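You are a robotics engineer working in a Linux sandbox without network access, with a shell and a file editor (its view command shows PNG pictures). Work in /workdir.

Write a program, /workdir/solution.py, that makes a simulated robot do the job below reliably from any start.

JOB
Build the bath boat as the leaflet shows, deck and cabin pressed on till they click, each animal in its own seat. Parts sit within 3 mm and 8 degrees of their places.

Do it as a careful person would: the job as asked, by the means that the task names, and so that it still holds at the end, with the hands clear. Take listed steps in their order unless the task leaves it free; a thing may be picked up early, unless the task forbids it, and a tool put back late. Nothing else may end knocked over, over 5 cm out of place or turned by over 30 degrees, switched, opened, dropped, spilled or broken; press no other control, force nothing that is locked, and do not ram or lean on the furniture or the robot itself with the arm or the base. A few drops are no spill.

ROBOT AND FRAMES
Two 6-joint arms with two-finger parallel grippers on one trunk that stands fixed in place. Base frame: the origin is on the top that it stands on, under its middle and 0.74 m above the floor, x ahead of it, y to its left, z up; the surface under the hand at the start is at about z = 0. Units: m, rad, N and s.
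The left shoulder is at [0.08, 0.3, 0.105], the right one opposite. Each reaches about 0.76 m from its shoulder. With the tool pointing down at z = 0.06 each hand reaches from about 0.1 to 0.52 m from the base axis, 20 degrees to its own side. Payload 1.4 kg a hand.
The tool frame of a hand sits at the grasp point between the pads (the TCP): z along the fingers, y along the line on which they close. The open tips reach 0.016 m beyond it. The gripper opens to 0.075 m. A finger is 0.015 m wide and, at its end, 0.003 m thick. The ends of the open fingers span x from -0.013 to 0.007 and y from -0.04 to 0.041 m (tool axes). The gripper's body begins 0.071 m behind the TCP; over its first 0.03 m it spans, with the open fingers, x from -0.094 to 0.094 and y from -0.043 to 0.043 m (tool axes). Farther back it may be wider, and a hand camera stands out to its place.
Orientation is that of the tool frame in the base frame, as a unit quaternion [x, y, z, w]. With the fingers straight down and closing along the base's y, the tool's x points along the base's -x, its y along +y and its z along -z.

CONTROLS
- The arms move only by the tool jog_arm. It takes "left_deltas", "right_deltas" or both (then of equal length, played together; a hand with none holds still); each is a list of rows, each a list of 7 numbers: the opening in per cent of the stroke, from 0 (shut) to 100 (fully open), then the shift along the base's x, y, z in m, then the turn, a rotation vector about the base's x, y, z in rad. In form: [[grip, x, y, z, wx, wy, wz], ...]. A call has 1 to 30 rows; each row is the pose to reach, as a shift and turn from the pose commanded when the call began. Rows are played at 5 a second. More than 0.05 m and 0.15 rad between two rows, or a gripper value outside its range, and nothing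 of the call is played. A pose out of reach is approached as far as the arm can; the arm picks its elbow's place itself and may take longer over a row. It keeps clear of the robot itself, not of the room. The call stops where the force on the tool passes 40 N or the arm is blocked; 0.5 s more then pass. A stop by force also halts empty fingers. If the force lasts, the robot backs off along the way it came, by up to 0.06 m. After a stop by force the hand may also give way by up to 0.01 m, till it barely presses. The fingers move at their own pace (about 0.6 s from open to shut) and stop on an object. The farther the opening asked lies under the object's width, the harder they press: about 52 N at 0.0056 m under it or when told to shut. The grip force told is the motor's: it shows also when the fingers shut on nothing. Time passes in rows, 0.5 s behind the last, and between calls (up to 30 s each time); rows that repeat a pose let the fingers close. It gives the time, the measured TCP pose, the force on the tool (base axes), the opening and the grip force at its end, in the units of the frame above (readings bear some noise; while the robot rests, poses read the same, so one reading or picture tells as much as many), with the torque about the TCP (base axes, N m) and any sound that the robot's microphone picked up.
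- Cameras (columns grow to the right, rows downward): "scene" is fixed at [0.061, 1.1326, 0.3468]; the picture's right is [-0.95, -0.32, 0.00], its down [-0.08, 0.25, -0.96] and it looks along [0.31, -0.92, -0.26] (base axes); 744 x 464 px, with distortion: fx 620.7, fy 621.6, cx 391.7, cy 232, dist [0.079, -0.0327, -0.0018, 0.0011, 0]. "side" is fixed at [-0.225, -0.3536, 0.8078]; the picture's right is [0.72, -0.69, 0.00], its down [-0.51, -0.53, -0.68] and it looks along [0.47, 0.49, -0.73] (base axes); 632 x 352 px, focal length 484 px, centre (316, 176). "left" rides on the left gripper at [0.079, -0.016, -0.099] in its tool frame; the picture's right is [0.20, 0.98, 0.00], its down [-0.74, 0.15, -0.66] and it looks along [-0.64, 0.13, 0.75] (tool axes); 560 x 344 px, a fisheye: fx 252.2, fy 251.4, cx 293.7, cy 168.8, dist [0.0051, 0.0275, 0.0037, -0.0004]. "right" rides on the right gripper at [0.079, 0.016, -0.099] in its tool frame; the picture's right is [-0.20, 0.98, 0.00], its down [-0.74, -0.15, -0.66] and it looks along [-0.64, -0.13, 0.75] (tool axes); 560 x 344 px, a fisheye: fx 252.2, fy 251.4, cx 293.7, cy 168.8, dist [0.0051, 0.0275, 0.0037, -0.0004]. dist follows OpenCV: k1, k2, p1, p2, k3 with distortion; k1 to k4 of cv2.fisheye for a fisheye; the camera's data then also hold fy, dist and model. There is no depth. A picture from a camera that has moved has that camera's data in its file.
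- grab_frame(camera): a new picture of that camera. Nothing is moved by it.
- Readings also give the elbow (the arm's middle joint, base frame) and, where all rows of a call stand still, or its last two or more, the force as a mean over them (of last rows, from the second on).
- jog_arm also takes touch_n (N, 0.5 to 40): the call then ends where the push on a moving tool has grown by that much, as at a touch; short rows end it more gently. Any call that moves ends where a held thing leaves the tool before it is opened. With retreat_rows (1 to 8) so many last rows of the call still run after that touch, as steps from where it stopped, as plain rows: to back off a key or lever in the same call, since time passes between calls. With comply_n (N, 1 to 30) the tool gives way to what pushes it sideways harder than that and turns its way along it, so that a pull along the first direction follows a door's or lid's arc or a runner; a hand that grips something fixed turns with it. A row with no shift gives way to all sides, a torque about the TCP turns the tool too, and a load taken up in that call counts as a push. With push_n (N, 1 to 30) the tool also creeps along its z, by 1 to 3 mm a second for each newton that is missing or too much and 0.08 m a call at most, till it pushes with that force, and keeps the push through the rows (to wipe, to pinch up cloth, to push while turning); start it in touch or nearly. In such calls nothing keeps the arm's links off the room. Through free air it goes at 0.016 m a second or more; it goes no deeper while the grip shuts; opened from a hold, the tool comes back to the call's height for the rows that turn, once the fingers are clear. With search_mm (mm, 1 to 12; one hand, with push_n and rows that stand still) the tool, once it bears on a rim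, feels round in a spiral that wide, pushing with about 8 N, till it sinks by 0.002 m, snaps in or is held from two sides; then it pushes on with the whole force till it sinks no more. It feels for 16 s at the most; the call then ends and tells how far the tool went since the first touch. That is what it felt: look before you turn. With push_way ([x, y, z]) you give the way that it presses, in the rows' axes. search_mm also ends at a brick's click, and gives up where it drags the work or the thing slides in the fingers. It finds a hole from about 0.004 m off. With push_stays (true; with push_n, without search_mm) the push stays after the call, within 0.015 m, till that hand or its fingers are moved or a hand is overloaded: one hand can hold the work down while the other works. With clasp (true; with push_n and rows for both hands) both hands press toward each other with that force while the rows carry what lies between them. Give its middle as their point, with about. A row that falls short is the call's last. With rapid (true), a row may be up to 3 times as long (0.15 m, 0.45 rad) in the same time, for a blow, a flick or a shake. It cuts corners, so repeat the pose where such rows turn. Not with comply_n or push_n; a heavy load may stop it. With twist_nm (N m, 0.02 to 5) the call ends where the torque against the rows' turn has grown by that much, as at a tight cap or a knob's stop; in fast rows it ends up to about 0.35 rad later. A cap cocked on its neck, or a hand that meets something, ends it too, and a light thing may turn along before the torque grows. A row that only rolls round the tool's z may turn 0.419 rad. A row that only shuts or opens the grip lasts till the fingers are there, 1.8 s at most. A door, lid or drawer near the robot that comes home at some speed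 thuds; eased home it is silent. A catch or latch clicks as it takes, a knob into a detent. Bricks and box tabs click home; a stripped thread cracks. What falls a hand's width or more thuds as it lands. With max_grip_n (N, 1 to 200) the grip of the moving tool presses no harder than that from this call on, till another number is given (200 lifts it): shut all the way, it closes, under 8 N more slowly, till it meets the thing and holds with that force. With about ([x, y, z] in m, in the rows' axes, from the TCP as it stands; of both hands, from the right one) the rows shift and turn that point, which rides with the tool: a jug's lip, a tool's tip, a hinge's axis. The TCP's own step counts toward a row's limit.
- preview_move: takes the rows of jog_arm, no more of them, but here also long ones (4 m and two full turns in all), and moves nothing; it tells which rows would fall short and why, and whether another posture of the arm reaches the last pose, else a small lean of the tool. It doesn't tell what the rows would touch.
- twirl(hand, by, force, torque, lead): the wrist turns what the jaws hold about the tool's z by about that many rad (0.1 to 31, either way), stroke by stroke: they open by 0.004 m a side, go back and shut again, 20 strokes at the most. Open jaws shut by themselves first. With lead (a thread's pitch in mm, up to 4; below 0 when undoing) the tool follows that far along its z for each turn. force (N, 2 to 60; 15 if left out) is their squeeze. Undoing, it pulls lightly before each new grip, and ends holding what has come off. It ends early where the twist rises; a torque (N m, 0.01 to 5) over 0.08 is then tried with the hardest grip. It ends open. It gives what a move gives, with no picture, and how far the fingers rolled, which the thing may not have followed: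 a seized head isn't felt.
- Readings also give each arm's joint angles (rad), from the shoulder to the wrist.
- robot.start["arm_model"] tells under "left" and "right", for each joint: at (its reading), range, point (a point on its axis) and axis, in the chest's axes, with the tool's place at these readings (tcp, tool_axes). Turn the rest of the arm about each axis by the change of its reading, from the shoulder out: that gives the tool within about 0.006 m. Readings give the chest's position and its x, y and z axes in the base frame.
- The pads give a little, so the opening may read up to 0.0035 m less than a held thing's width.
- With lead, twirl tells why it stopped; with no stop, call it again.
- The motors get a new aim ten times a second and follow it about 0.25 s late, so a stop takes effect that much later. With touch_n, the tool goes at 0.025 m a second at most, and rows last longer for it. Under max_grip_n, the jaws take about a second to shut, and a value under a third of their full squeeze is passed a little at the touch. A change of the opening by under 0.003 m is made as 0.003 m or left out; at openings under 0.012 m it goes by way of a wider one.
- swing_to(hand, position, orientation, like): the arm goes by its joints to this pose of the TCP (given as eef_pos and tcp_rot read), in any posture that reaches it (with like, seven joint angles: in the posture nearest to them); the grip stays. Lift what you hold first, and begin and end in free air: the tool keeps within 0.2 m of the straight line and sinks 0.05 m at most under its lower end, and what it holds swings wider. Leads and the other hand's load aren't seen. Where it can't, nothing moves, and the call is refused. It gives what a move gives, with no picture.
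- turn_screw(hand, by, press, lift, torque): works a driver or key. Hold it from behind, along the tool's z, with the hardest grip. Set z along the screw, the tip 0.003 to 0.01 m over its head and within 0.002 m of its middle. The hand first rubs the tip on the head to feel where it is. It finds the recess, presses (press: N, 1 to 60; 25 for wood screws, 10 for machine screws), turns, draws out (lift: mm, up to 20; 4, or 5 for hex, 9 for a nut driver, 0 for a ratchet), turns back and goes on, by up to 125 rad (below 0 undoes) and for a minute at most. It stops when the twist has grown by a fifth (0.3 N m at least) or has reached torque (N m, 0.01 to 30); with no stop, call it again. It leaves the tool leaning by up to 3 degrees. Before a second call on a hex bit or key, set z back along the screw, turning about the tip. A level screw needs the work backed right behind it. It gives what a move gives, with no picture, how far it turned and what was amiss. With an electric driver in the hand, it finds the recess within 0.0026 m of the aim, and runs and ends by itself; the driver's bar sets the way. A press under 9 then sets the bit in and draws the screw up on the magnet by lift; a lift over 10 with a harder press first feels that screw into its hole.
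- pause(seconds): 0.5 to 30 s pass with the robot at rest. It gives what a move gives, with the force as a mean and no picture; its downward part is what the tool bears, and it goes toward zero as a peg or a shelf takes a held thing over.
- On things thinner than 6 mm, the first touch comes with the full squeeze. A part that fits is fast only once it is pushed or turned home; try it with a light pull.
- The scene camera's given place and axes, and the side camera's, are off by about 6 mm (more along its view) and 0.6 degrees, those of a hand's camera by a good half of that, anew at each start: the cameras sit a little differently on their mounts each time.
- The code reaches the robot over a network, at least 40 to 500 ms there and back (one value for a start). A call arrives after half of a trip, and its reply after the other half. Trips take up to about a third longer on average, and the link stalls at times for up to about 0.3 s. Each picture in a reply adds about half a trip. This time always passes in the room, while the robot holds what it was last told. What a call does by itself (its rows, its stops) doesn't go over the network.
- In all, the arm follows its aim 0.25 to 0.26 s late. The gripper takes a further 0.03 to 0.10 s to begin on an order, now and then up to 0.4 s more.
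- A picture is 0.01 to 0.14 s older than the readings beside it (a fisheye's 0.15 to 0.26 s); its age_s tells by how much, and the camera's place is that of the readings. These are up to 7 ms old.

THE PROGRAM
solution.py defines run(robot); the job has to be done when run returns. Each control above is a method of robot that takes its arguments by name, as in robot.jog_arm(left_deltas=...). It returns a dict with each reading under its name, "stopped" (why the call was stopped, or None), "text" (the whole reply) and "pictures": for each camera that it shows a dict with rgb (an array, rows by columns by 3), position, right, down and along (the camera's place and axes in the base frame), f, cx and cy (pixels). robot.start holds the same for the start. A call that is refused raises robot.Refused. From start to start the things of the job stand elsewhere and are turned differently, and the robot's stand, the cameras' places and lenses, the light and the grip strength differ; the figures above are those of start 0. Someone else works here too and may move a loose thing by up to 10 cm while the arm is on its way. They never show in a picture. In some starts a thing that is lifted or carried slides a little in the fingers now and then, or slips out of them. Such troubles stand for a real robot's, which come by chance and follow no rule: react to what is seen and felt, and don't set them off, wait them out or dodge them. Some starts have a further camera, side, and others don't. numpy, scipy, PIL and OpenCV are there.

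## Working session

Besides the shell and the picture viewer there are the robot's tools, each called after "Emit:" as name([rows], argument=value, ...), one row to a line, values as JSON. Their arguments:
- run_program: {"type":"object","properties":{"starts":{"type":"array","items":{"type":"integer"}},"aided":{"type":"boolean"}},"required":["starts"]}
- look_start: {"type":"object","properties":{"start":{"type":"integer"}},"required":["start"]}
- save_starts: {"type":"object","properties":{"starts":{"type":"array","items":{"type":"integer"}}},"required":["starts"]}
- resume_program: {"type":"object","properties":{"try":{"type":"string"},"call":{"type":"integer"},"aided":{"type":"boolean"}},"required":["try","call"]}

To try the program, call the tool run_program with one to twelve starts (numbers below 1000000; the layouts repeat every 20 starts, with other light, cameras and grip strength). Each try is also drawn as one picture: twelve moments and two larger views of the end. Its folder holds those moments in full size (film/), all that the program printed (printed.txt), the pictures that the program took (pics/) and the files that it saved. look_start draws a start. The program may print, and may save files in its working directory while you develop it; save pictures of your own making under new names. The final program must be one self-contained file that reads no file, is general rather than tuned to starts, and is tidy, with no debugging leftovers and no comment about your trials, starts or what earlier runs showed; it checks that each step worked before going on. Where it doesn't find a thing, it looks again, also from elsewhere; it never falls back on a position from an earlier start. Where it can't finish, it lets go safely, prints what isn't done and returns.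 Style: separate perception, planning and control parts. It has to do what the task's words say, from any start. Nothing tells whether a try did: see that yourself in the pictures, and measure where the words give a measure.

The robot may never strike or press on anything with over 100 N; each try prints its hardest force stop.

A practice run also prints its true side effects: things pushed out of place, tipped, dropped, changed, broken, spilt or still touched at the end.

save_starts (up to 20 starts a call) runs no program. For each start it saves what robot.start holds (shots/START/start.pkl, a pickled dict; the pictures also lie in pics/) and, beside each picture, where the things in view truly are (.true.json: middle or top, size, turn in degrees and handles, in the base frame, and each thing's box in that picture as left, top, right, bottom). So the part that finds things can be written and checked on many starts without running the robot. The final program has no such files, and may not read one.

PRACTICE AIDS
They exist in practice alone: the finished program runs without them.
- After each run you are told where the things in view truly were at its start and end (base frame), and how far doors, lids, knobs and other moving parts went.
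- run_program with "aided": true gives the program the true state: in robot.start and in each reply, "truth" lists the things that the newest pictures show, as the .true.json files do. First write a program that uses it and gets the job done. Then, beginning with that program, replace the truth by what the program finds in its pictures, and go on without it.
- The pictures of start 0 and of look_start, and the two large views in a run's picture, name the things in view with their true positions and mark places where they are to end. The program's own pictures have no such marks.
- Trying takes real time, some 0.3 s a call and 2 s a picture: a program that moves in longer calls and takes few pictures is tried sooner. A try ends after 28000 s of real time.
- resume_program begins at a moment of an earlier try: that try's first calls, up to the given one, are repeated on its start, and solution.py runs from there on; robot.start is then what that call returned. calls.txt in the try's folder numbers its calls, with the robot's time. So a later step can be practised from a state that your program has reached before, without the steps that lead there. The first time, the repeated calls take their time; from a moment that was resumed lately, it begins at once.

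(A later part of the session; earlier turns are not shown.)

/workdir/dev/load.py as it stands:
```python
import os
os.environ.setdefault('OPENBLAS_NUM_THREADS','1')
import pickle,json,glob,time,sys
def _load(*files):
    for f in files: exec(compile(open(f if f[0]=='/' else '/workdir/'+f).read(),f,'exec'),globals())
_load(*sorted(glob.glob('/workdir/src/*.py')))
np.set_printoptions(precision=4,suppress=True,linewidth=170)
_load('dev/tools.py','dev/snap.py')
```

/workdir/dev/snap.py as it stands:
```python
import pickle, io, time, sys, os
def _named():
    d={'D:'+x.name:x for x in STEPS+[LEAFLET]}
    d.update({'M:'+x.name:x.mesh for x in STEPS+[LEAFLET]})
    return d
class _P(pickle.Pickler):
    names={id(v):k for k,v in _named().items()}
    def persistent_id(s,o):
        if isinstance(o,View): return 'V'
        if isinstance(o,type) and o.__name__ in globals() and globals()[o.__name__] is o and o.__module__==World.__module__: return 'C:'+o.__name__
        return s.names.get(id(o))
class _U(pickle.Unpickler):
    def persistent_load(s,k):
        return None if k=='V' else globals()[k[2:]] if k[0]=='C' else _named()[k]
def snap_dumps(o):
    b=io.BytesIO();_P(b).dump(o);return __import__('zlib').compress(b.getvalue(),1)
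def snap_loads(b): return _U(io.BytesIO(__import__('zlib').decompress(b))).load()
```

```bash
cd /workdir; cat src/36_world.py
```

```text
# ======================================================================================
# Perception: the world as the cameras show it
# ======================================================================================


def joints_read(sign, angles, position):
    """The joints as read, sharpened by the finer reading of the tool's position."""
    joints = np.delete(angles, 2)
    frames = link_frames(sign, joints)
    moves = joint_twists(sign, frames)[:3]
    gap = position - frames[6, :3, 3]
    return joints + moves.T @ np.linalg.solve(moves @ moves.T + 0.02 * np.eye(3), gap)


def table_colour(view):
    """The bluest of the pale colours that cover much of the work zone."""
    pixels = np.stack(np.meshgrid(np.arange(0, view.width, 5), np.arange(0, view.height, 5)), -1)
    colours = cv2.blur(view.rgb, (5, 5))[::5, ::5]
    ground = ground_points(view, view.rays(pixels) @ view.pose[:3, :3].T, 0)
    colours = colours[view.shows(pixels) & in_work_zone(ground) & (colours.mean(-1) > 45)]
    tints = colour_features(colours / 128)[:, :2]
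    blueness = tints[:, 1] - tints[:, 0]
    company = cKDTree(tints).query_ball_point(tints, 0.006, return_length=True) * (blueness < 0.2)
    tint = tints[np.argmax(np.where(company > 0.25 * company.max(), blueness, -1))]
    for _ in range(8):
        alike = norm(tints - tint) < 0.012
        tint = tints[alike].mean(0)
    return colours[alike].mean(0) / colours[alike].mean() * np.percentile(colours[alike].mean(1), 60)


class Camera(Node):
    def __init__(self, belief, picture, arm=None):
        seen_from = View(picture).pose
        if arm is None:
            super().__init__(belief, None, seen_from, spread(8, 0.7))
        else:
            self.mount = invert(ideal_tool(arm.sign, arm.joints)) @ seen_from
            super().__init__(belief, arm, self.mount, spread(3.5, 0.35))
        self.white, self.pictures, self.view = None, 0, None

    def doubt_at(self, point):
        """How far off a thing at this point may seem, from the doubt about the camera alone."""
        return self.belief.doubt(lever(np.eye(3), point - self.frame[:3, 3]) @ self.jacobian())

    def develop(self, picture):
        self.view = view = View(picture)
        if self.parent is not None:
            arm = self.parent
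            joints = ideal_joints(arm.sign, view.pose @ invert(self.mount))
            if np.all(np.abs(joints - arm.joints) < 0.1):
                arm.read(joints, arm.drive)
        view.pose = self.frame
        if self.white is None:
            self.white = table_colour(view)
        view.colour = view.rgb / self.white
        self.pictures += 1
        return view


class Thing(Node):
    """A part: loose on the table, held by an arm, or sitting on another part."""

    def __init__(self, belief, design):
        super().__init__(belief, None, np.eye(4), spread(0, 0))
        self.design, self.name, self.mesh = design, design.name, design.mesh
        self.found = False
        self.touched = False  # whether a hand, or what it holds, may be moving it
        self.may_lie = False  # whether it is also looked for lying on its side
        self.dislike = 0.0  # for each grasp, how badly it and its like have done
        self.lay_as = np.eye(4)  # how it lay when it was picked up
        self.denials = 0  # how many pictures in a row have spoken against it
        self.repeats = 0  # how many pictures have shown it sitting in the fingers as it does now
        self.forget_turns()

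    def forget_turns(self):
        self.turn_votes = np.zeros(12 // (self.design.turns or 12))
        self.turn_views = np.zeros((1, 3))  # whence its turns were compared, scaled by sharpness

    @property
    def root(self):
        return self.parent.root if isinstance(self.parent, Thing) else self

    @property
    def loose(self):
        return self.found and self.parent is None

    @property
    def held(self):
        return isinstance(self.parent, ArmModel)

    @property
    def seated(self):
        return isinstance(self.parent, Thing)

    @property
    def upright(self):
        return self.frame[2, 2] > 0.97

    @property
    def rest(self):
        """The way in which it lies on the table, or last lay."""
        if self.held:
            return self.lay_as
        return np.eye(4) if self.upright else shift(*-self.frame[:2, 3]) @ self.frame

    @property
    def footprint(self):
        points = carry(self.frame, self.mesh.corners)
        return points[points[:, 2] < points[:, 2].min() + 3 * MM, :2]

    def play(self, millimetres, degrees):
        """The covariance of a chance movement, which keeps an upright thing on the table."""
        if self.held:
            arm = lever(self.parent.frame[:3, :3], self.frame[:3, 3] - self.parent.frame[:3, 3])
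            return arm @ spread(millimetres * np.array([1, 0.1, 1]), degrees * np.array([0.3, 1.5, 0.3])) @ arm.T
        if self.loose and not self.touched and self.frame[2, 2] > 0.999 and abs(self.frame[2, 3]) < 1 * MM:
            return spread((millimetres, millimetres, 0), (0, 0, degrees))
        return spread(millimetres, degrees)

    def lay(self, millimetres, degrees):
        """Take it that the thing has come to rest upright on the table."""
        self.hand_to(None, 0)
        kept = np.eye(len(self.belief.cov))[self.span] * np.array([[1, 1, 0, 0, 0, 1]]).T
        self.belief.restate(self.span, kept, lying(millimetres, degrees))
        self.local = pose(rot_z(heading(self.local)), self.local[:3, 3] * [1, 1, 0])
        self.touched = False

    def lose(self):
        self.hand_to(None, 0)
        self.found, self.touched, self.may_lie = False, False, True


@dataclasses.dataclass(eq=False)
class Guess:
    """Something that has been sighted, but not often or well enough to be relied on."""

    mesh: Mesh
    frame: np.ndarray
    evidence: float = 0.0
    best: float = 0.0


@functools.lru_cache(4)
def joined(members):
    """One mesh for several parts, given as pairs of a mesh and its flattened pose in the first."""
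    def moved(kind):
        return [placed(solid, np.reshape(at, (4, 4))[:3, :3], np.reshape(at, (4, 4))[:3, 3] / MM)
                for mesh, at in members for solid in getattr(mesh, kind)]
    return members[0][0] if len(members) == 1 else Mesh(moved("solids"), moved("vague"))


class World:
    """The arms, the cameras and the things, kept up to date from readings and pictures."""

    def __init__(self, start):
        self.belief = Belief()
        self.arms = {side: ArmModel(self.belief, side, self.joints_in(start, side), start[side + "_width"])
                     for side in SIDES}
        self.cameras = {name: Camera(self.belief, picture, self.arms.get(name))
                        for name, picture in start["pictures"].items()}
        self.parts = {design.name: Thing(self.belief, design) for design in STEPS}
        self.leaflet = Thing(self.belief, LEAFLET)
        self.table, self.guesses = TableMap(), []

    @staticmethod
    def joints_in(reply, side):
        return joints_read(SIDES[side], reply[side + "_joint angles"], reply[side + "_eef_pos"])

    def read(self, reply, commands):
        for side, arm in self.arms.items():
            joints = self.joints_in(reply, side)
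            arm.read(joints, np.clip((commands[side] - joints) / 0.005, -1, 1))
            arm.width = reply[side + "_width"]

    def other(self, arm):
        return next(other for other in self.arms.values() if other is not arm)

    @property
    def things(self):
        return [thing for thing in (self.leaflet, *self.parts.values()) if thing.root.found]

    @property
    def missing(self):
        return [part for part in self.parts.values() if not part.found]

    def group(self, root):
        return [root] + [part for part in self.parts.values() if part.root is root and part is not root]

    def whole_mesh(self, root):
        """The mesh of a part together with all that sits on it."""
        back = invert(root.frame)
        return joined(tuple((part.mesh, tuple((back @ part.frame).round(3).ravel() + 0.0))
                            for part in self.group(root)))

    def bodies(self, without=()):
        """Every known body as a mesh with its frame; leaving out an arm leaves out its fingers."""
        bodies = [(thing.mesh, thing.frame) for thing in self.things if thing not in without]
        for arm in self.arms.values():
            bodies += [*zip(LINKS, arm.links), (PALM, arm.frame)]
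            bodies += [(mesh, arm.frame @ shift(y=sign * arm.width / 2))
                       for mesh, sign in zip(FINGERS, BOTH) if arm not in without]
        return bodies + [(POST, np.eye(4))]

    def observe(self, name, picture):
        """Take in a picture. Returns the fit of each thing that it bears out."""
        look = Look(self, self.cameras[name], picture)
        self._forget_a_little(look.camera)
        if look.camera.pictures <= 8 and name in SIDES and self.arms[name].held is None:
            look.calibrate_mount()
        if not self.leaflet.found and name not in SIDES:
            look.find_leaflet()
        look.track()
        if self.missing:
            look.search()
        self.guesses = [guess for guess in self.guesses if guess.evidence > 0 and self.missing]
        return look

    def _forget_a_little(self, camera):
        """Keep the belief open to correction, most of all while it rests on few pictures."""
        share = 0.015 + 0.15 / camera.pictures
        if camera.parent is not None:
            span = camera.parent.span
            self.belief.cov[span, span] += np.diag(share * ArmModel.DOUBT) ** 2
        for part in self.parts.values():
            if part.loose:
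                part.loosen(part.play(0.15 + 3 * share, 0.1 + 3 * share))


class Look:
    """The work on one picture."""

    def __init__(self, world, camera, picture):
        self.world, self.camera, self.belief = world, camera, world.belief
        self.view = camera.develop(picture)
        self.fits = {}  # the things that the picture bears out
        self.denied = []  # the things that should show well, and don't
        self.rough = {}  # where things roughly show, in the camera's frame

    def calibrate_mount(self):
        """Find how a hand's camera sits, from the empty fingers that it shows."""
        arm = self.camera.parent
        jacobian = Node.jacobian_against(arm, self.camera)
        fit = Fit(self.view, self.world.bodies([arm]), gripper_mesh(round(arm.width, 4)), arm.frame,
                  self.belief.doubt(jacobian))
        if fit.support > 0.35:
            self._update(jacobian, fit)

    def find_leaflet(self):
        fit = find_leaflet(self.view, self.world.bodies(), self.camera.doubt_at)
        if fit is not None:
            self._adopt(self.world.leaflet, fit)

    def track(self):
        """Fit every known thing in view; give up those that are plainly no longer there."""
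        world = self.world
        sizes = {thing: self._size(thing) for thing in world.things}
        seen = sorted((thing for thing in sizes if sizes[thing] > 70),
                      key=lambda thing: (thing is world.leaflet, -sizes[thing]))
        self._align([thing for thing in seen if thing.root.loose and thing is not world.leaflet][:6])
        for root in dict.fromkeys(thing.root for thing in seen):
            members = [thing for thing in seen if thing.root is root]
            if self._follow(members[0]) or root is not world.leaflet and self._recover(root, members[0]):
                root.denials = 0
                for thing in members[1:]:
                    self._follow(thing)
            elif root.loose and not root.touched and root.denials > 2:
                root.lose()

    def _align(self, things):
        """If the camera's own pose is in doubt, first find roughly where all things show."""
        if len(things) > 1:
            first, prior = things[0], self._prior(things[0])
            if blur(self.view, first.mesh, first.frame, prior)[1] > 2:
                move = align(self.view, self.world.bodies(things),
                             [(thing.mesh, thing.frame) for thing in things], prior)
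                self.rough = {thing: invert(self.view.pose) @ move @ thing.frame for thing in things}

    def _size(self, thing):
        _, _, shown, size = sighting(self.view, self.world.bodies([thing]), thing.mesh, thing.frame)
        return size * (shown[:INNER_POINTS].mean() > 0.15)

    def _prior(self, thing):
        return self.belief.doubt(thing.jacobian_against(self.camera))

    def _update(self, jacobian, fit, weight=1.0):
        self.belief.update(jacobian, *(weight * term for term in fit.measurement()))
        self.view.pose = self.camera.frame

    def _follow(self, thing):
        """Fit a thing where it is believed to be."""
        others = self.world.bodies([thing])
        guess = self.view.pose @ self.rough[thing] if thing in self.rough else None
        fit = Fit(self.view, others, thing.mesh, thing.frame, self._prior(thing), guess)
        if guess is not None and not fit.good:
            fit = Fit(self.view, others, thing.mesh, thing.frame, fit.prior)
        if thing.root.held or thing.root.touched:
            fit = self._allow_for_shift(thing, fit)
        if fit.size > 250 and fit.fill > 0.1 and fit.shown > 0.5:
            fit = self._compare_turns(thing, fit)
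        if fit.good:
            same_view = thing.parent is not None and thing.parent is self.camera.parent
            thing.repeats = (thing.repeats + 1) * same_view
            self._update(thing.jacobian_against(self.camera), fit, max(thing.repeats, 1) ** -2.0)
            self.fits[thing] = fit
        elif fit.plain:
            self.denied.append(thing)
        return fit.good

    def _allow_for_shift(self, thing, fit):
        """Loosen a thing that is being handled if the picture says that it has shifted."""
        root = thing.root
        if any(other.root is root for other in self.fits):
            return fit
        play = root.play(2.5, min(4, 0.25 / root.mesh.radius))
        arm = lever(np.eye(3), thing.frame[:3, 3] - root.frame[:3, 3])
        wide = Fit(self.view, fit.others, thing.mesh, thing.frame, fit.prior + arm @ play @ arm.T,
                   fit.frame, (6, 3, 2))
        odds = wide.evidence(wide.prior) - wide.evidence(fit.prior)
        odds > 2 and note("shift", thing.name, round(odds, 1), round(fit.support, 2), round(wide.support, 2), show6(wide.step))
        if not wide.good or wide.support < fit.support - 0.02 or odds < (8 if root.held else 2):
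            return fit
        root.loosen(play)
        root.repeats = 0
        return wide

    def _compare_turns(self, thing, fit):
        """A small part's outline says little about the way it faces: let its paints decide."""
        eye = unit(carry(invert(thing.frame), self.view.pose[:3, 3])) * fit.scale
        if (thing.design.turns == ROUND or thing.mesh.radius > 0.05
                or np.max(thing.turn_views @ eye) > 0.85 * fit.scale ** 2):
            return fit
        axis = np.r_[0, 0, 0, thing.frame[:3, 2]]
        doubt = thing.play(1.5, 0) + np.outer(axis, axis) * (12 * DEG) ** 2
        turns = pose(rot_z(np.arange(len(thing.turn_votes)) * 30 * DEG))
        rivals = [Fit(self.view, fit.others, thing.mesh, frame, fit.prior + doubt, frame, (3, 2))
                  for frame in fit.frame @ turns]
        scores = np.array([rival.painted() + 0.5 * fit.size * rival.support for rival in rivals])
        thing.turn_votes += (scores - scores.max()) / (fit.size + 500)
        thing.turn_views = np.r_[thing.turn_views, [eye]]
        best = np.argmax(thing.turn_votes + 0.005 * np.eye(len(turns))[0])
        if best == 0 or not rivals[best].good:
            return fit
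        note("turn", thing.name, best, thing.turn_votes.round(3))
        thing.local = thing.local @ turns[best]
        thing.turn_votes = np.roll(thing.turn_votes, -best)
        thing.turn_views = thing.turn_views @ turns[best, :3, :3]
        thing.loosen(doubt)
        return Fit(self.view, fit.others, thing.mesh, thing.frame, self._prior(thing), rivals[best].frame)

    def _recover(self, root, largest):
        """Fit a thing, with all that sits on it, that has shifted a little."""
        play = root.play(6, min(12, 0.5 / root.mesh.radius))
        others, mesh = self.world.bodies(self.world.group(root)), self.world.whole_mesh(root)
        fit = Fit(self.view, others, mesh, root.frame, self._prior(root) + play)
        if not fit.good or fit.shown < 0.3 or fit.support < 0.35:
            if largest in self.denied and (fit.plain or largest is root):
                root.denials += 1 + (fit.size > 2000) + 2 * (fit.fill < 0)
            return False
        note("recovered", root.name, show6(fit.step))
        root.loosen(play)
        root.repeats = 0
        self._update(root.jacobian_against(self.camera), fit)
        self.fits[largest] = fit
        self.denied = [thing for thing in self.denied if thing is not largest]
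        return True

    def search(self):
        """Look for the missing parts, and believe in those that have been sighted well enough."""
        world = self.world
        bodies = world.bodies()
        backdrop = Backdrop(self.view, bodies)
        world.table.take_in(backdrop, world.leaflet)
        meshes = {part: world.whole_mesh(part) for part in world.parts.values() if part.parent is None}
        wanted = {mesh: mesh.rests[:None if part.may_lie and not part.found else 1]
                  for part, mesh in meshes.items()}
        search = Search(backdrop, bodies, lambda points: in_work_zone(points)
                        & (world.table.before_wall(points) > -0.02), self.camera.doubt_at)
        unsighted = list(world.guesses)
        for fit in search.finds(wanted):
            guess = self._note(fit)
            unsighted = [other for other in unsighted if other is not guess]
            part = next((part for part in world.missing if meshes.get(part) is fit.mesh), None)
            needed = 2.2 if STEEL in fit.mesh.main_paints else 1.2
            if part and self.camera.parent and guess.evidence > needed and fit.weight > 0.5:
                self._adopt(part, fit)
                world.guesses.remove(guess)
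        for guess in unsighted:
            _, _, shown, size = sighting(self.view, bodies, guess.mesh, guess.frame)
            guess.evidence -= (shown.mean() > 0.8) * min(size / 500, 1)

    def _note(self, fit):
        """Add a sighting to the guess that it agrees with, or to a new one."""
        def apart(guess):
            return norm(guess.frame[:3, 3] - fit.frame[:3, 3]) + (guess.mesh is not fit.mesh)

        guess = min(self.world.guesses, key=apart, default=None)
        if guess is None or apart(guess) > 0.045:
            guess = Guess(fit.mesh, fit.frame)
            self.world.guesses.append(guess)
        guess.evidence += fit.weight
        if fit.weight >= guess.best:
            guess.frame, guess.best = fit.frame, fit.weight
        return guess

    def _adopt(self, thing, fit):
        """Bring a newly found thing into the belief."""
        upright = fit.frame[2, 2] > 0.97
        frame = pose(rot_z(heading(fit.frame)), fit.frame[:3, 3] * [1, 1, 0]) if upright else fit.frame
        thing.put(None, frame, lying(30, 20) if upright else spread((30, 30, 1.5), 10))
        thing.found, thing.denials = True, 0
        thing.forget_turns()
        self.fits[thing] = Fit(self.view, self.world.bodies(self.world.group(thing)), fit.mesh, frame,
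                               self._prior(thing), fit.frame, (3, 2))
        self._update(thing.jacobian_against(self.camera), self.fits[thing])
```

```bash
cd /workdir; cat src/40_room.py src/42_grasps.py src/26_job.py; cd dev; timeout 300 python3 t28.py 1 11
```

```text
# ======================================================================================
# Planning: clearance and paths
# ======================================================================================


def probes_on(mesh, spacing, margin, chosen=lambda points: slice(None)):
    """Small balls (x, y, z, radius) that cover a mesh. Spacing and margin are in mm."""
    points = mesh.skin(spacing * MM / 2)
    points = points[chosen(points)]
    first = np.unique((points / (spacing * MM)).round() + 0.0, axis=0, return_index=True)[1]
    return np.c_[points[first], np.full(len(first), margin * MM)]


def beads(start, end, radius):
    count = int(norm(np.subtract(end, start)) / radius) + 2
    return np.c_[np.linspace(start, end, count), np.full(count, radius)] * MM


LINK_PROBES = {2: beads((0, 0, 60), (0, 0, 264), 58),
               3: np.r_[beads((0, 0, 10), (20, 0, 50), 62), beads((70, 0, 60), (245, 0, 60), 52)],
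               4: np.r_[beads((0, 0, 0), (0, 0, -70), 54), beads((40, 0, -74), (85, 0, -74), 50)]}
FINGER_PROBES = [np.r_[probes_on(mesh, 3, 0, lambda points: points[:, 2] > 0),
                       probes_on(mesh, 6, 1, lambda points: np.abs(points[:, 2] + 0.013) < 0.013),
                       probes_on(mesh, 11, 3, lambda points: points[:, 2] < -0.026)] for mesh in FINGERS]
PALM_PROBES = probes_on(PALM, 22, 7)
TALLEST_PART = 0.075
TIGHT, AMPLE = 1 * MM, 4 * MM  # the least gap that a hand may leave, and one that is enough
JOINT_PACE = np.array([0.4, 0.4, 0.3, 0.2, 0.17, 0.08])  # about how far (m) each joint moves the hand


def finger_probes(width):
    return np.concatenate([probes + [0, sign * width / 2, 0, 0] for probes, sign in zip(FINGER_PROBES, BOTH)])


def camera_probes(sign):
    return beads((-10, -16 * sign, -112), (87, -16 * sign, -108), 19)


@functools.lru_cache(32)
def load_probes(mesh):
    return probes_on(mesh, 3 + mesh.radius / MM / 15, 1)


def gaps_to(mesh, frame, points, radii, within=0.03):
    """For each set of balls, the least gap to a body, which may have a frame for each set."""
    centre = carry(frame, mesh.middle[None])
    near = norm(points - centre) < mesh.radius + radii + within
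    gaps = np.full(near.shape, within)
    if near.any():
        back = invert(frame)
        local = carry(back, points[near]) if frame.ndim == 2 else carry(back, points)[near]
        gaps[near] = mesh.distance(local) - np.broadcast_to(radii, near.shape)[near]
    return np.minimum(gaps.min(-1), within)


def guarded(gaps, margin):
    """Gaps less a margin, into which they may reach at a cost: within it they count for little."""
    return np.maximum(gaps - margin, np.minimum((gaps - margin / 5) / (0.8 * margin / AMPLE + 1), AMPLE))


class Room:
    """What one arm has to keep clear of, with its fingers open by `width` and perhaps a load."""

    def __init__(self, world, arm, width, load=None, without=()):
        self.arm, self.table = arm, world.table
        self.hand = np.r_[finger_probes(width), PALM_PROBES, camera_probes(arm.sign)]
        if load is not None:
            mesh, in_tool = load
            self.hand = np.r_[self.hand, np.c_[carry(in_tool, load_probes(mesh)[:, :3]), load_probes(mesh)[:, 3]]]
        self.bodies = [(thing.mesh, thing.frame, 0.025 * (thing is world.leaflet))
                       for thing in world.things if thing not in without and thing.root.parent is not arm]
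        self.bodies += [(guess.mesh, guess.frame, 0.005) for guess in world.guesses if guess.evidence > 0.8
                        and all(norm(guess.frame[:2, 3] - thing.frame[:2, 3]) > 0.03 for thing in world.things)]
        self.bodies += [(POST, np.eye(4), 0.015)]
        for other in world.arms.values():
            if other in without:
                self.bodies += [(SHOULDER_SPACE, other.links[0], 0.015)] * (other is not arm)
            elif other is not arm:
                self.avoid(other.links)

    @classmethod
    def as_it_is(cls, world, arm):
        return cls(world, arm, arm.width, arm.held and (world.whole_mesh(arm.held), arm.held.local))

    def avoid(self, links):
        """Keep clear of the other arm with its links at these frames."""
        self.bodies += [(mesh, frame, 0.025) for mesh, frame in zip(LINKS, links)] + [(HAND_SPACE, links[6], 0.015)]

    def clearance(self, joints):
        """The least gap, up to 3 cm, between the arm and all else for each row of joint readings."""
        return np.concatenate([self._clearance(joints[k:k + 200]) for k in range(0, len(joints), 200)] or [[]])

    def _clearance(self, joints):
        links = self.arm.links_at(joints)
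        hand = carry(links[:, 6], self.hand[:, :3])
        points = np.concatenate([hand] + [carry(links[:, k], probes[:, :3])
                                          for k, probes in LINK_PROBES.items()], 1)
        radii = np.concatenate([self.hand, *LINK_PROBES.values()])[:, 3]
        gaps = [np.min(points[..., 2] - radii, 1), guarded(np.min(self.table.before_wall(points) - radii, 1), 0.02)]
        low, high = points.min((0, 1)) - 0.12, points.max((0, 1)) + 0.12
        for mesh, frame, margin in self.bodies:
            middle = carry(frame, mesh.middle)
            if norm(middle - np.clip(middle, low, high)) < mesh.radius:
                gaps.append(guarded(gaps_to(mesh, frame, points, radii, 0.03 + margin), margin))
        front = self.hand[:, 2] > -0.13
        gaps += [gaps_to(LINKS[k], links[:, k], hand[:, front], self.hand[front, 3]) for k in range(4)]
        return np.min(gaps, 0)

    def heights(self, joints):
        tools = self.arm.links_at(joints)[:, 6]
        return np.min(tools[:, 2, :3] @ self.hand[:, :3].T, 1) + tools[:, 2, 3]

    def way_out(self, tool, way, gap):
        """How far the tool has to go one way from a pose to have that much room, or the most."""
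        distances = np.arange(0, 0.09, 0.003)
        joints = self.arm.joints_for(pose(tool[:3, :3], tool[:3, 3] + np.outer(distances, way)))
        gaps = self.clearance(joints[np.logical_and.accumulate(np.isfinite(joints[:, 0]))])
        return distances[np.argmax(np.minimum(gaps, gap))] if len(gaps) else 0.0

    def route(self, start, goal, floor, margin):
        """Waypoints of a short path that keeps away from things and soon gets above `floor`, or None."""
        ends = np.array([start, goal])
        gaps, heights = np.minimum(self.clearance(ends), margin), self.heights(ends) - 0.01
        if gaps[1] < -1 * MM:
            return None
        gaps -= np.clip(0.4 * np.abs(gaps), 0.6 * MM, 3 * MM)

        def passable(joints):
            away = norm((joints[:, None] - ends) * JOINT_PACE)
            return ((self.heights(joints) > np.minimum(floor, np.min(heights + 0.4 * away, 1)))
                    & (self.clearance(joints) > np.minimum(margin, np.min(gaps + 0.15 * away, 1))))

        nodes = np.r_[ends, detours(start, goal)]
        nodes = nodes[passable(nodes)]
        lengths = norm((nodes[:, None] - nodes) * JOINT_PACE) + 0.01
        checked = np.zeros(lengths.shape, bool)
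        for _ in range(400):
            before = dijkstra(lengths, indices=1, return_predecessors=True)[1]
            if before[0] < 0:
                return None
            path = [0]
            while path[-1] != 1:
                path.append(before[path[-1]])
            leg = next((leg for leg in zip(path, path[1:]) if not checked[leg]), None)
            if leg is None:
                return nodes[path]
            checked[leg] = checked[leg[::-1]] = True
            if not passable(np.linspace(*nodes[list(leg)], int(lengths[leg] / 0.01) + 2)).all():
                lengths[leg] = lengths[leg[::-1]] = 0
        return None


def detours(start, goal, count=70):
    """Postures to go by: along the straight way, but raised, drawn in or turned."""
    share = np.clip(RANDOM.uniform(-0.5, 1.5, (count, 1)), 0, 1)
    size = np.linspace(0.1, 1, count)[:, None]
    raised = RANDOM.random((count, 1)) * [0, -0.5, -0.5, 0.7, 0, 0]
    drawn_in = RANDOM.random((count, 1)) ** 2 * [0, -1, 1, 0, 0, 0]
    turned = RANDOM.standard_normal((count, 6)) * [0.15, 0, 0, 0.25, 0.2, 0.5] * size
    return np.clip(start + share * (goal - start) + size * (raised + drawn_in + turned), SAFE_LOW, SAFE_HIGH)
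# ======================================================================================
# Planning: grasps
# ======================================================================================


@dataclasses.dataclass
class Pinch:
    """Two opposite faces of a part that the pads can hold. Lengths are in mm."""

    at: tuple  # the point between the pads
    width: float
    ways: tuple  # the headings (degrees) of the line along which the fingers may close
    depths: tuple  # how far the fingertips may go past that point, the best first
    cost: float = 0.0
    seats: bool = True  # whether it is fit to put the part into its seat


ACROSS, ALONG, ANY_WAY = (90, 270), (0, 180), tuple(range(0, 360, 15))
ANIMAL_PINCHES = [Pinch((0, 0, 15), 23.6, ANY_WAY, (5, 2)), Pinch((0, 0, 35.7), 24.1, ANY_WAY, (7,), 1.5)]
FUNNEL_PINCHES = [Pinch((0, 0, 29), 18.5, ANY_WAY, (10, 5)), Pinch((0, 0, 16), 17.5, ANY_WAY, (5,), 0.3)]
PINCHES = {
    "hull": [Pinch((9.1, 0, 8), 24.5, ACROSS, (2.5,)), Pinch((9.1, 0, 8), 50, ALONG, (2.5,), 0.3)],
    "ballast": [Pinch((0, 0, 11), 17, ACROSS, (3, 1), 0.1), Pinch((0, 0, 11), 43.2, ALONG, (3, 1), 0.4)],
    "wheel": [Pinch((0, 0, 37), 42, ACROSS, (6, 3))]
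    + [Pinch((0, s * 31, 22.5), 11.8, ALONG, (6,), 1.0) for s in BOTH],
    "deck": [Pinch((-22, 0, 15), 39.4, (90,), (4, 3)), Pinch((-22, 0, 15), 39.4, (270,), (4, 3), 1.5),
             Pinch((-38.2, 0, 15), 51.6, ALONG, (4, 3), 0.4)]
    + [Pinch((x, y, 13), 30.6, ANY_WAY, (2.5,), 1.2 + x / 50, False) for x, y in SEATS.values()],
    "hood": [Pinch((0, y, 9), 51.8, ALONG, (6, 3), abs(y) / 30) for y in (0, -25, 25)],
    "cabin": [Pinch((0, 0, 24), 47.8, ACROSS, (8, 3)), Pinch((0, 0, 24), 59.8, ALONG, (8, 3), 0.2)],
    "roof": [Pinch((x, 0, 8.7), 53.6, ACROSS, (5,), abs(x) / 20) for x in (0, -20, 20)]
    + [Pinch((0, y, 8.7), 67.8, ALONG, (5,), 0.6 + abs(y) / 20) for y in (0, -15, 15)]
    + [Pinch((s * 22.1, 0, 18), 9.6, ANY_WAY, (5, 2), 1.5) for s in BOTH],
    "aft funnel": FUNNEL_PINCHES,
    "fore funnel": FUNNEL_PINCHES,
    "mast": [Pinch((0, 0, 8), 17.6, ANY_WAY, (4,)), Pinch((0, 0, 43), 6.8, ANY_WAY, (6,), 0.2),
             Pinch((0, 0, 28), 6.8, ANY_WAY, (6,), 0.2)],
    "lifebuoy": [Pinch((0, 0, 5), 31.6, ANY_WAY, (3, 1.5, 0))],
    "lion": ANIMAL_PINCHES,
    "giraffe": ANIMAL_PINCHES[:1] + [Pinch((0, 0, 57.6), 24.1, ANY_WAY, (7,), 1.5)],
    "fox": ANIMAL_PINCHES,
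}
PICK_SLACK, RELEASE_SLACK = 0.011, 0.005  # how much wider than a part the fingers open


def in_fingers_way(points, width):
    """Which points, in the tool's frame, the fingers would sweep over as they close to `width`."""
    x, y, z = np.moveaxis(points / MM, -1, 0)
    levels, *columns = np.transpose(FINGER_SECTIONS)
    front, back, inner, outer, _ = (np.interp(z, levels, column) for column in columns)
    aside, margin = np.abs(y) - width / MM / 2, np.clip(0.2 * (levels[-1] - z) - 1, 0, 4)
    return ((z < levels[-1]) & (x > back - margin) & (x < front + margin)
            & (aside > inner + 2) & (aside < outer + PICK_SLACK / MM / 2 + margin))


class Grasps:
    """All the ways to hold a part: tool poses in its frame, with their widths and costs.

    Grasps that the part's symmetry makes alike share a family. A grasp's depth is how far the
    fingers reach past the part's near end.
    """

    def __init__(self, design):
        self.pinches = PINCHES[design.name]
        tools, widths, costs, kinds = [], [], [], []
        for number, pinch in enumerate(self.pinches):
            period = 360 if any(pinch.at[:2]) else 360 // (design.turns or 360)
            for way, lean, depth in itertools.product(pinch.ways, range(-180, 180, 10), pinch.depths):
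                turn = rot_z((way - 90) * DEG) @ rot_y(lean * DEG) @ DOWN
                lowest = min(turn[2, 2] * depth - 6 * abs(turn[2, 0]), -depth)
                at = (pinch.at - UP * (lowest + depth)) * MM
                tools.append(pose(turn, at) @ shift(z=depth * MM - FINGER_TIP))
                widths.append(pinch.width * MM)
                costs.append(pinch.cost + 0.06 * (pinch.depths[0] - depth))
                kinds.append((number, lean, depth, way % period))
        tools, widths = np.array(tools), np.array(widths)
        skin = probes_on(design.mesh, 2.5, 0)[:, :3]
        fitting = design.mesh.distance(carry(tools, PALM_PROBES[:, :3])).min(1) > 0
        for k in np.flatnonzero(fitting):
            fitting[k] = not in_fingers_way(carry(invert(tools[k]), skin), widths[k]).any()
        self.tools, self.widths, self.costs = tools[fitting], widths[fitting], np.array(costs)[fitting]
        self.kinds = np.array(kinds)[fitting]
        self.families = np.unique(self.kinds, axis=0, return_inverse=True)[1].ravel()
        points = carry(invert(self.tools), load_probes(design.mesh)[:, :3])
        ahead = (np.abs(points[..., 0] + 0.005) < 0.03) & (np.abs(points[..., 1]) < self.widths[:, None] / 2 + 0.02)
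        self.depths = FINGER_TIP - np.where(ahead, points[..., 2], 0.01).min(1)

    def clear_table(self, frame):
        """Which grasps keep the hand above the table while the part has this pose."""
        tools, probes = frame @ self.tools, np.r_[finger_probes(self.widths.min()), PALM_PROBES, camera_probes(0)]
        return np.min(tools[:, 2, :3] @ probes[:, :3].T - probes[:, 3], 1) + tools[:, 2, 3] > TIGHT

    def shared(self, costs):
        """For each grasp, the least cost in its family."""
        least = np.full(self.families.max() + 1, np.inf)
        np.minimum.at(least, self.families, costs)
        return least[self.families]

    def pinch_of(self, index):
        return self.pinches[int(self.kinds[index, 0])]

    def gaps_from(self, tool):
        """How unlike a tool pose each grasp is; a centimetre counts as much as 0.2 rad."""
        return norm(difference(self.tools, tool) * [20, 20, 20, 1, 1, 1])


grasps_of = functools.cache(Grasps)
# ======================================================================================
# Models: the job
# ======================================================================================

ROUND = 0


@dataclasses.dataclass(eq=False)
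class Design:
    """A part as the leaflet shows it. Lengths are in mm."""

    name: str
    mesh: Mesh
    base: str = None  # the part that takes it
    seat: tuple = (0, 0, 0)  # where it sits on that part
    entry: float = 0  # how far over its seat it meets that part, if it is out of line
    turns: int = 1  # in how many ways it can be turned in its seat
    clicks: bool = False


FUNNEL = funnel_mesh()
STEPS = [
    Design("hull", hull_mesh()),
    Design("ballast", ballast_mesh(), "hull", (9.1, 0, 4.1), 6, 2),
    Design("wheel", wheel_mesh(), "hull", (-107.6, 0, 7.1), 13, 2),
    Design("deck", deck_mesh(), "hull", (0, 0, 35), 5, clicks=True),
    Design("hood", hood_mesh(), "deck", (-107.1, 0, 9.3), 14, 2),
    Design("cabin", cabin_mesh(), "deck", (-38.2, 0, 9.3), 10, 2, clicks=True),
    Design("roof", roof_mesh(), "cabin", (0, 0, 26.8), 6.6, 2),
    Design("aft funnel", FUNNEL, "roof", (-22.1, 0, 10.8), 12.4, ROUND),
    Design("fore funnel", FUNNEL, "roof", (22.1, 0, 10.8), 12.4, ROUND),
    Design("mast", mast_mesh(), "roof", (0, 0, 10.8), 12.4),
    Design("lifebuoy", lifebuoy_mesh(), "deck", (107, 0, 9.3), 16, ROUND),
    Design("lion", lion_mesh(), "deck", (*SEATS["lion"], 9.3), 6.7),
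    Design("giraffe", giraffe_mesh(), "deck", (*SEATS["giraffe"], 9.3), 6.7),
    Design("fox", fox_mesh(), "deck", (*SEATS["fox"], 9.3), 6.7),
]
LEAFLET = Design("leaflet", leaflet_mesh())

1 fore funnel [ 0.7  -0.12] -94
      pick l r0.76 reach 0 free 0 
      pick r r0.66 reach 11 free 0  leaflet:11 wall:0
      seat l r0.36 reach 293 free 253 
      seat r r0.33 reach 316 free 282 
11 hood [ 0.15 -0.22] -142
      pick l r0.53 reach 22 free 0  wall:0
      pick r r0.11 reach 68 free 0  giraffe:2 wall:2
      seat l r0.25 reach 77 free 73 
      seat r r0.74 reach 0 free 0 
```

Emit:
look_start(start=11)

```text
time_s: 0.0
left_eef_pos: [0.3982, 0.2944, 0.1185]
left_tcp_rot: [-0.002, 1.0, -0.005, -0.005]
left_wrist_force: [0.2, 0.7, -0.1]
left_wrist_torque: [0.01, 0.0, -0.04]
left_width: 0.075
left_grip_force: 0.0
left_joint angles: [0.009, 0.442, 0.0, 1.312, 1.396, 1.559, 0.012]
left_elbow: [0.1928, 0.2991, 0.3439]
right_eef_pos: [0.3057, -0.295, 0.1257]
right_tcp_rot: [0.003, 1.0, 0.006, -0.006]
right_wrist_force: [0.3, 0.2, -0.8]
right_wrist_torque: [-0.01, 0.02, -0.02]
right_width: 0.075
right_grip_force: 0.1
right_joint angles: [0.009, 0.077, 0.0, 1.745, 1.332, 1.559, 0.014]
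right_elbow: [0.1001, -0.3001, 0.3681]
chest position: [-0.0001, 0.0, 0.1052]
chest axes: [[1.0, 0.0, 0.0], [0.0, 1.0, 0.0], [0.0, 0.0, 1.0]]
pictures: runs/016_start11/pics/000_scene.png, runs/016_start11/pics/000_right.png, runs/016_start11/pics/000_left.png, runs/016_start11/pics/000_side.png
```

Emit:
look_start(start=1)

```text
time_s: 0.0
left_eef_pos: [0.3061, 0.2949, 0.1263]
left_tcp_rot: [-0.002, 1.0, -0.006, -0.002]
left_wrist_force: [-0.7, 0.4, -0.2]
left_wrist_torque: [0.03, -0.05, -0.02]
left_width: 0.075
left_grip_force: 0.1
left_joint angles: [0.01, 0.072, 0.0, 1.747, 1.328, 1.56, 0.014]
left_elbow: [0.0989, 0.3001, 0.3681]
right_eef_pos: [0.398, -0.2951, 0.1219]
right_tcp_rot: [0.001, 1.0, 0.004, -0.01]
right_wrist_force: [-0.3, 0.2, 0.0]
right_wrist_torque: [0.02, -0.01, 0.01]
right_width: 0.075
right_grip_force: 0.0
right_joint angles: [0.009, 0.452, 0.0, 1.285, 1.426, 1.56, 0.01]
right_elbow: [0.195, -0.2991, 0.343]
chest position: [0.0001, -0.0001, 0.1051]
chest axes: [[1.0, 0.0, 0.0], [0.0, 1.0, 0.0], [0.0, 0.0, 1.0]]
pictures: runs/017_start1/pics/000_scene.png, runs/017_start1/pics/000_right.png, runs/017_start1/pics/000_left.png, runs/017_start1/pics/000_side.png
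```

```bash
cd /workdir; cat src/35_detect.py src/46_scout.py; cat dev/load.py
```

```text
# ======================================================================================
# Perception: finding things that are not yet known
# ======================================================================================

WORK_RADIUS = 0.76


def lying(millimetres, degrees):
    """The covariance of a thing that is known to stand on the table."""
    return spread((millimetres, millimetres, 0.15), (0.1, 0.1, degrees))


def in_work_zone(points):
    aside = np.abs(points[..., 1]) - foot_of(1)[1, 3]
    return (np.hypot(points[..., 0] - foot_of(1)[0, 3], aside) < WORK_RADIUS) & (points[..., 0] > -0.25)


def ground_points(view, rays, height):
    """Where rays meet a level plane; far away if they don't."""
    eye = view.pose[:3, 3]
    return eye + rays * (np.maximum(eye[2] - height, 0) / np.maximum(-rays[..., 2], 1e-3))[..., None]


def largest_patch(mask):
    labels, count = ndimage.label(mask, np.ones((3, 3)))
    return labels == 1 + np.argmax(np.bincount(labels.ravel())[1:]) if count else mask


def propose(backdrop, mesh, rests, cells, count=300, weigh=lambda frames: 1):
    """The pose of a mesh, lying in one of its rests, that best accounts for a patch of the view."""
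    count *= min(len(rests), 3)
    rays = RANDOM.choice(backdrop.rays[cells], count)
    frames = pose(rot_z(RANDOM.uniform(0, 2 * np.pi, count))) @ rests[np.arange(count) % len(rests)]
    points = mesh.looks_from(mesh.middle - np.einsum("ki,kij->kj", rays, frames[:, :3, :3]))[0]
    anchors = carry(frames, points[np.arange(count), RANDOM.integers(INNER_POINTS, size=count), None])[:, 0]
    frames[:, :3, 3] += ground_points(backdrop.view, rays, anchors[:, 2]) - anchors
    reach = 2 + 0.2 * mesh.radius / MM
    return anneal(lambda tried: backdrop.scores(mesh, tried, -0.2) * weigh(tried), frames,
                  root(spread((reach, reach, 0), (0, 0, 25))), rounds=7, crowd=120)


def find_leaflet(view, bodies, camera_doubt):
    """The fit of a printed board that stands on the table and faces the robot, or None."""
    backdrop, mesh = Backdrop(view, bodies), LEAFLET.mesh
    cells = (view.gains(PRINT, backdrop.pixels) > 0.5) & ~backdrop.taken
    cells &= np.any([in_work_zone(ground_points(view, backdrop.rays, z)) for z in (0.02, 0.1, 0.2)], 0)
    strip = np.linspace((-0.115, -0.2, 0), (-0.115, 0.2, 0), 20)

    def standing(frames):
        votes = backdrop.table_votes(carry(frames, strip))
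        facing = (np.sum(frames[:, :3, 0] * frames[:, :3, 3], 1) > 0.15) & in_work_zone(frames[:, :3, 3])
        return facing * np.sum(votes > 0, 1) / (np.sum(votes != 0, 1) + 2)

    fits = []
    for _ in range(4 if cells.any() else 0):
        frame, score = propose(backdrop, mesh, mesh.rests[:1], cells, 2000, standing)
        if score > 0:
            prior = camera_doubt(frame[:3, 3]) + lying(15, 4)
            fits.append(Fit(view, bodies, mesh, frame, prior, frame, (10, 6, 3, 2)))
    return max((fit for fit in fits if fit.support > 0.15), key=lambda fit: fit.merit, default=None)


class Search:
    """Goes through the patches of a view that nothing accounts for, the largest first."""

    def __init__(self, backdrop, bodies, allowed, camera_doubt):
        self.backdrop, self.bodies, self.camera_doubt = backdrop, list(bodies), camera_doubt
        self.view = view = backdrop.view
        self.open = (allowed(ground_points(view, backdrop.rays, 0.02)) & view.shows(backdrop.pixels)
                     & (view.gains(TABLE, backdrop.pixels) < 0.5))

    def finds(self, wanted):
        """Yield a fit for each thing found; `wanted` gives the rests to try for each mesh."""
        masks = {mesh: np.any([self.view.gains(paint, self.backdrop.pixels) > 0.3
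                               for paint in mesh.main_paints], 0) for mesh in wanted}
        for _ in range(24):
            free = self.open & ~self.backdrop.taken
            patch = max((largest_patch(mask & free) for mask in masks.values()), key=np.sum)
            if patch.sum() < 4:
                return
            fit = self._explain(patch, {mesh: rests for mesh, rests in wanted.items()
                                        if np.sum(masks[mesh] & patch) > 0.3 * patch.sum()})
            if fit is None:
                self.open &= ~patch
            else:
                self.bodies.append((fit.mesh, fit.frame))
                self.backdrop.add(self.bodies[-1:])
                yield fit

    def _explain(self, patch, rivals):
        proposals = [(*propose(self.backdrop, mesh, rests, patch), mesh) for mesh, rests in rivals.items()]
        best = max(score for _, score, _ in proposals)
        fits = [self._refine(mesh, frame) for frame, score, mesh in proposals if score > max(0.7 * best, 12)]
        fits = [fit for fit in fits if fit.support > 0.28 and fit.fill > 0.1 and fit.on_table > 0.3]
        return max(fits, key=lambda fit: fit.merit, default=None)

    def _refine(self, mesh, frame):
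        prior = self.camera_doubt(frame[:3, 3]) + lying(3, 10)
        if frame[2, 2] < 0.99:
            prior = prior + spread((0, 0, 1), (8, 8, 0))
        return Fit(self.view, self.bodies, mesh, frame, prior, frame)


class TableMap:
    """Where the table has been seen, and from that where the wall behind the leaflet stands."""

    CELL = 0.01

    def __init__(self):
        x, y = np.meshgrid(np.arange(-0.5, 1.1, self.CELL), np.arange(-1.2, 1.2, self.CELL), indexing="ij")
        self.points = np.stack([x, y, np.zeros_like(x)], -1)
        self.votes = np.zeros(x.shape)
        self.known = np.array([(x, 0.33 * sign) for x in (0.03, 0.1) for sign in BOTH] + [(0, 0)])  # what it bears
        self.sides, self.wall = ConvexHull(self.known).equations, None

    def take_in(self, backdrop, leaflet):
        gap = self.points - backdrop.view.pose[:3, 3]
        self.votes += backdrop.table_votes(self.points) * np.minimum(-gap[..., 2] / norm(gap) ** 3, 5)
        top = largest_patch(ndimage.binary_opening(self.votes > 0.1, np.ones((3, 3))))
        self.sides = ConvexHull(np.r_[self.points[top][:, :2], self.known]).equations
        if leaflet.found:
            self._find_wall(leaflet.frame)

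    def _find_wall(self, leaflet):
        points, votes = self.points[self.votes != 0], np.sign(self.votes[self.votes != 0])
        offsets, best = np.arange(0.08, 0.2, 0.005), -np.inf
        for angle in np.arange(-10, 11) * DEG:
            normal = rot_z(heading(leaflet) + angle)[:, 0]
            behind = (points - leaflet[:3, 3]) @ normal
            near = np.abs(behind - 0.14) < 0.11
            beyond = behind[near] - offsets[:, None]
            scores = (-np.sign(beyond) * (np.abs(beyond) < 0.04)) @ votes[near] - 100 * offsets
            if scores.max() > best:
                best = scores.max()
                self.wall = np.r_[normal, -normal @ leaflet[:3, 3] - offsets[np.argmax(scores)]]

    def inside(self, points):
        """How far points lie within what looks like the table."""
        return -np.max(points[..., :2] @ self.sides[:, :2].T + self.sides[:, 2], -1)

    def surely_inside(self, points, things):
        """How far points lie within the ground between all that stands or stood on the table."""
        sides = ConvexHull(np.concatenate([self.known] + [thing.footprint for thing in things if thing.loose])).equations
        return -np.max(points[..., :2] @ sides[:, :2].T + sides[:, 2], -1)

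    def before_wall(self, points):
        if self.wall is None:
            return np.ones(points.shape[:-1])
        return -(points @ self.wall[:3] + self.wall[3])

# ======================================================================================
# Planning: where to look and where to wait
# ======================================================================================

SAFE_HEIGHT = 0.1  # a hand above this clears every loose part, known or not


def random_postures(count, low, high):
    """Joints with the bearing, shoulder, elbow, outward lean, side lean and roll within bounds."""
    joints = RANDOM.uniform(low, high, (count, 6))
    joints[:, 3] = np.pi - joints[:, 1] - joints[:, 2] - joints[:, 3]
    joints[:, 4] += np.pi / 2
    return joints[np.isfinite(strain(joints))]


def in_the_clear(world, room, joints):
    """Whether postures are fit to stay in: high enough, over the table and away from all things."""
    over_table = world.table.inside(room.arm.links_at(joints)[:, 6, :3, 3]) > 0
    return (room.heights(joints) > SAFE_HEIGHT) & over_table & (room.clearance(joints) > 0.02)


def waiting_postures(world, arm, other_links):
    """Folded postures that suit the other arm's next posture, those that leave most room first."""
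    room = Room.as_it_is(world, arm)
    room.avoid(other_links)
    joints = np.r_[random_postures(400, (-2.0, -0.6, 1.7, 0, -0.1, -0.3), (2.0, -0.2, 2.3, 0.5, 0.1, 0.3)),
                   random_postures(200, (-2.3, -0.2, 1.0, 0, -0.1, -0.3), (0.5, 0.5, 2.0, 0.5, 0.1, 0.3))]
    joints = joints[in_the_clear(world, room, joints)]
    places = arm.links_at(joints)[:, 3:, :3, 3]
    inward = np.max(-arm.sign * places[..., 1], 1) + 0.15 * np.max(places[..., 0], 1)
    return joints[np.argsort(inward + 0.1 * norm((joints - arm.joints) * JOINT_PACE))]


class Scout:
    """Keeps track of the ground that is still to be looked over, and chooses viewpoints."""

    def __init__(self, world):
        self.world = world
        x, y = np.meshgrid(np.arange(-0.24, 0.85, 0.03), np.arange(-1.05, 1.06, 0.03))
        spots = np.c_[x.ravel(), y.ravel(), np.full(x.size, 0.015)]
        self.spots = spots[in_work_zone(spots)]
        self.need = np.ones(len(self.spots))
        self.eyes = []  # whence the pictures were taken

    def renew(self, around=None):
        """Make all ground worth another look, most of all around a point."""
        self.need = np.ones(len(self.spots))
        if around is not None:
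            self.need += 12 * np.exp(-norm((self.spots - around)[:, :2]) / 0.08)

    def take_in(self, look):
        self.eyes.append(look.view.pose[:3, 3])
        sharpness = self._sharpness(look.view, carry(invert(look.view.pose), self.spots))
        if self.world.missing:
            shown = Backdrop(look.view, self.world.bodies()).shows(self.spots)
            self.need *= 1 - 0.75 * sharpness * np.where(shown, 1, 0.3)

    @staticmethod
    def _sharpness(view, points):
        """How well points in a camera's frame would show, from 0 to 1."""
        scale = view.focal[0] / np.maximum(norm(points), 0.01) * MM
        return view.shows(view.project(points), 25) * (points[..., 2] > 0) * np.clip(2 * scale - 0.7, 0, 1)

    def next_views(self):
        """Views of the ground that most needs it, and of the unsure sightings of missing parts."""
        world = self.world
        likely = (world.table.inside(self.spots) > -0.06) & (world.table.before_wall(self.spots) > 0)
        wanted = [world.whole_mesh(part) for part in world.missing]
        guesses = [guess.frame[:3, 3] for guess in world.guesses if guess.mesh in wanted]
        return self.views_of(np.concatenate([self.spots[likely], np.reshape(guesses, (-1, 3))]),
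                             np.r_[self.need[likely], np.full(len(guesses), 25)])

    def views_of(self, points, weights, arms=None):
        """Arms with postures from which weighted points show well, each with its worth, best first."""
        views = []
        for arm in arms or [arm for arm in self.world.arms.values() if arm.held is None]:
            camera = self.world.cameras[arm.side]
            joints = random_postures(1500, (-2.4, -0.5, 0.7, -0.2, -0.5, -1.8), (2.4, 0.9, 2.2, 0.8, 0.5, 1.8))
            tools = arm.links_at(joints)[:, 6]
            level = np.abs(tools[:, 2, 3] - SAFE_HEIGHT - 0.08) < 0.06
            joints, eyes = joints[level], tools[level] @ camera.local
            seen, novelty = carry(invert(eyes), points), norm(eyes[:, None, :3, 3] - self.eyes[-4:]).min(1)
            fingers = Backdrop(camera.view, [(gripper_mesh(STROKE), camera.view.pose @ invert(camera.local))])
            worth = (self._sharpness(camera.view, seen) * fingers.locate(seen)[2]) @ weights
            worth *= np.minimum(novelty / 0.1, 1) / (1 + 0.6 * norm((joints - arm.joints) * JOINT_PACE))
            best = np.argsort(-worth)[:60]
            best = best[in_the_clear(self.world, Room.as_it_is(self.world, arm), joints[best])]
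            views += [(worth[k], arm, joints[k]) for k in best]
        return sorted(views, key=lambda view: -view[0])
import os
os.environ.setdefault('OPENBLAS_NUM_THREADS','1')
import pickle,json,glob,time,sys
def _load(*files):
    for f in files: exec(compile(open(f if f[0]=='/' else '/workdir/'+f).read(),f,'exec'),globals())
_load(*sorted(glob.glob('/workdir/src/*.py')))
np.set_printoptions(precision=4,suppress=True,linewidth=170)
_load('dev/tools.py','dev/snap.py')
```

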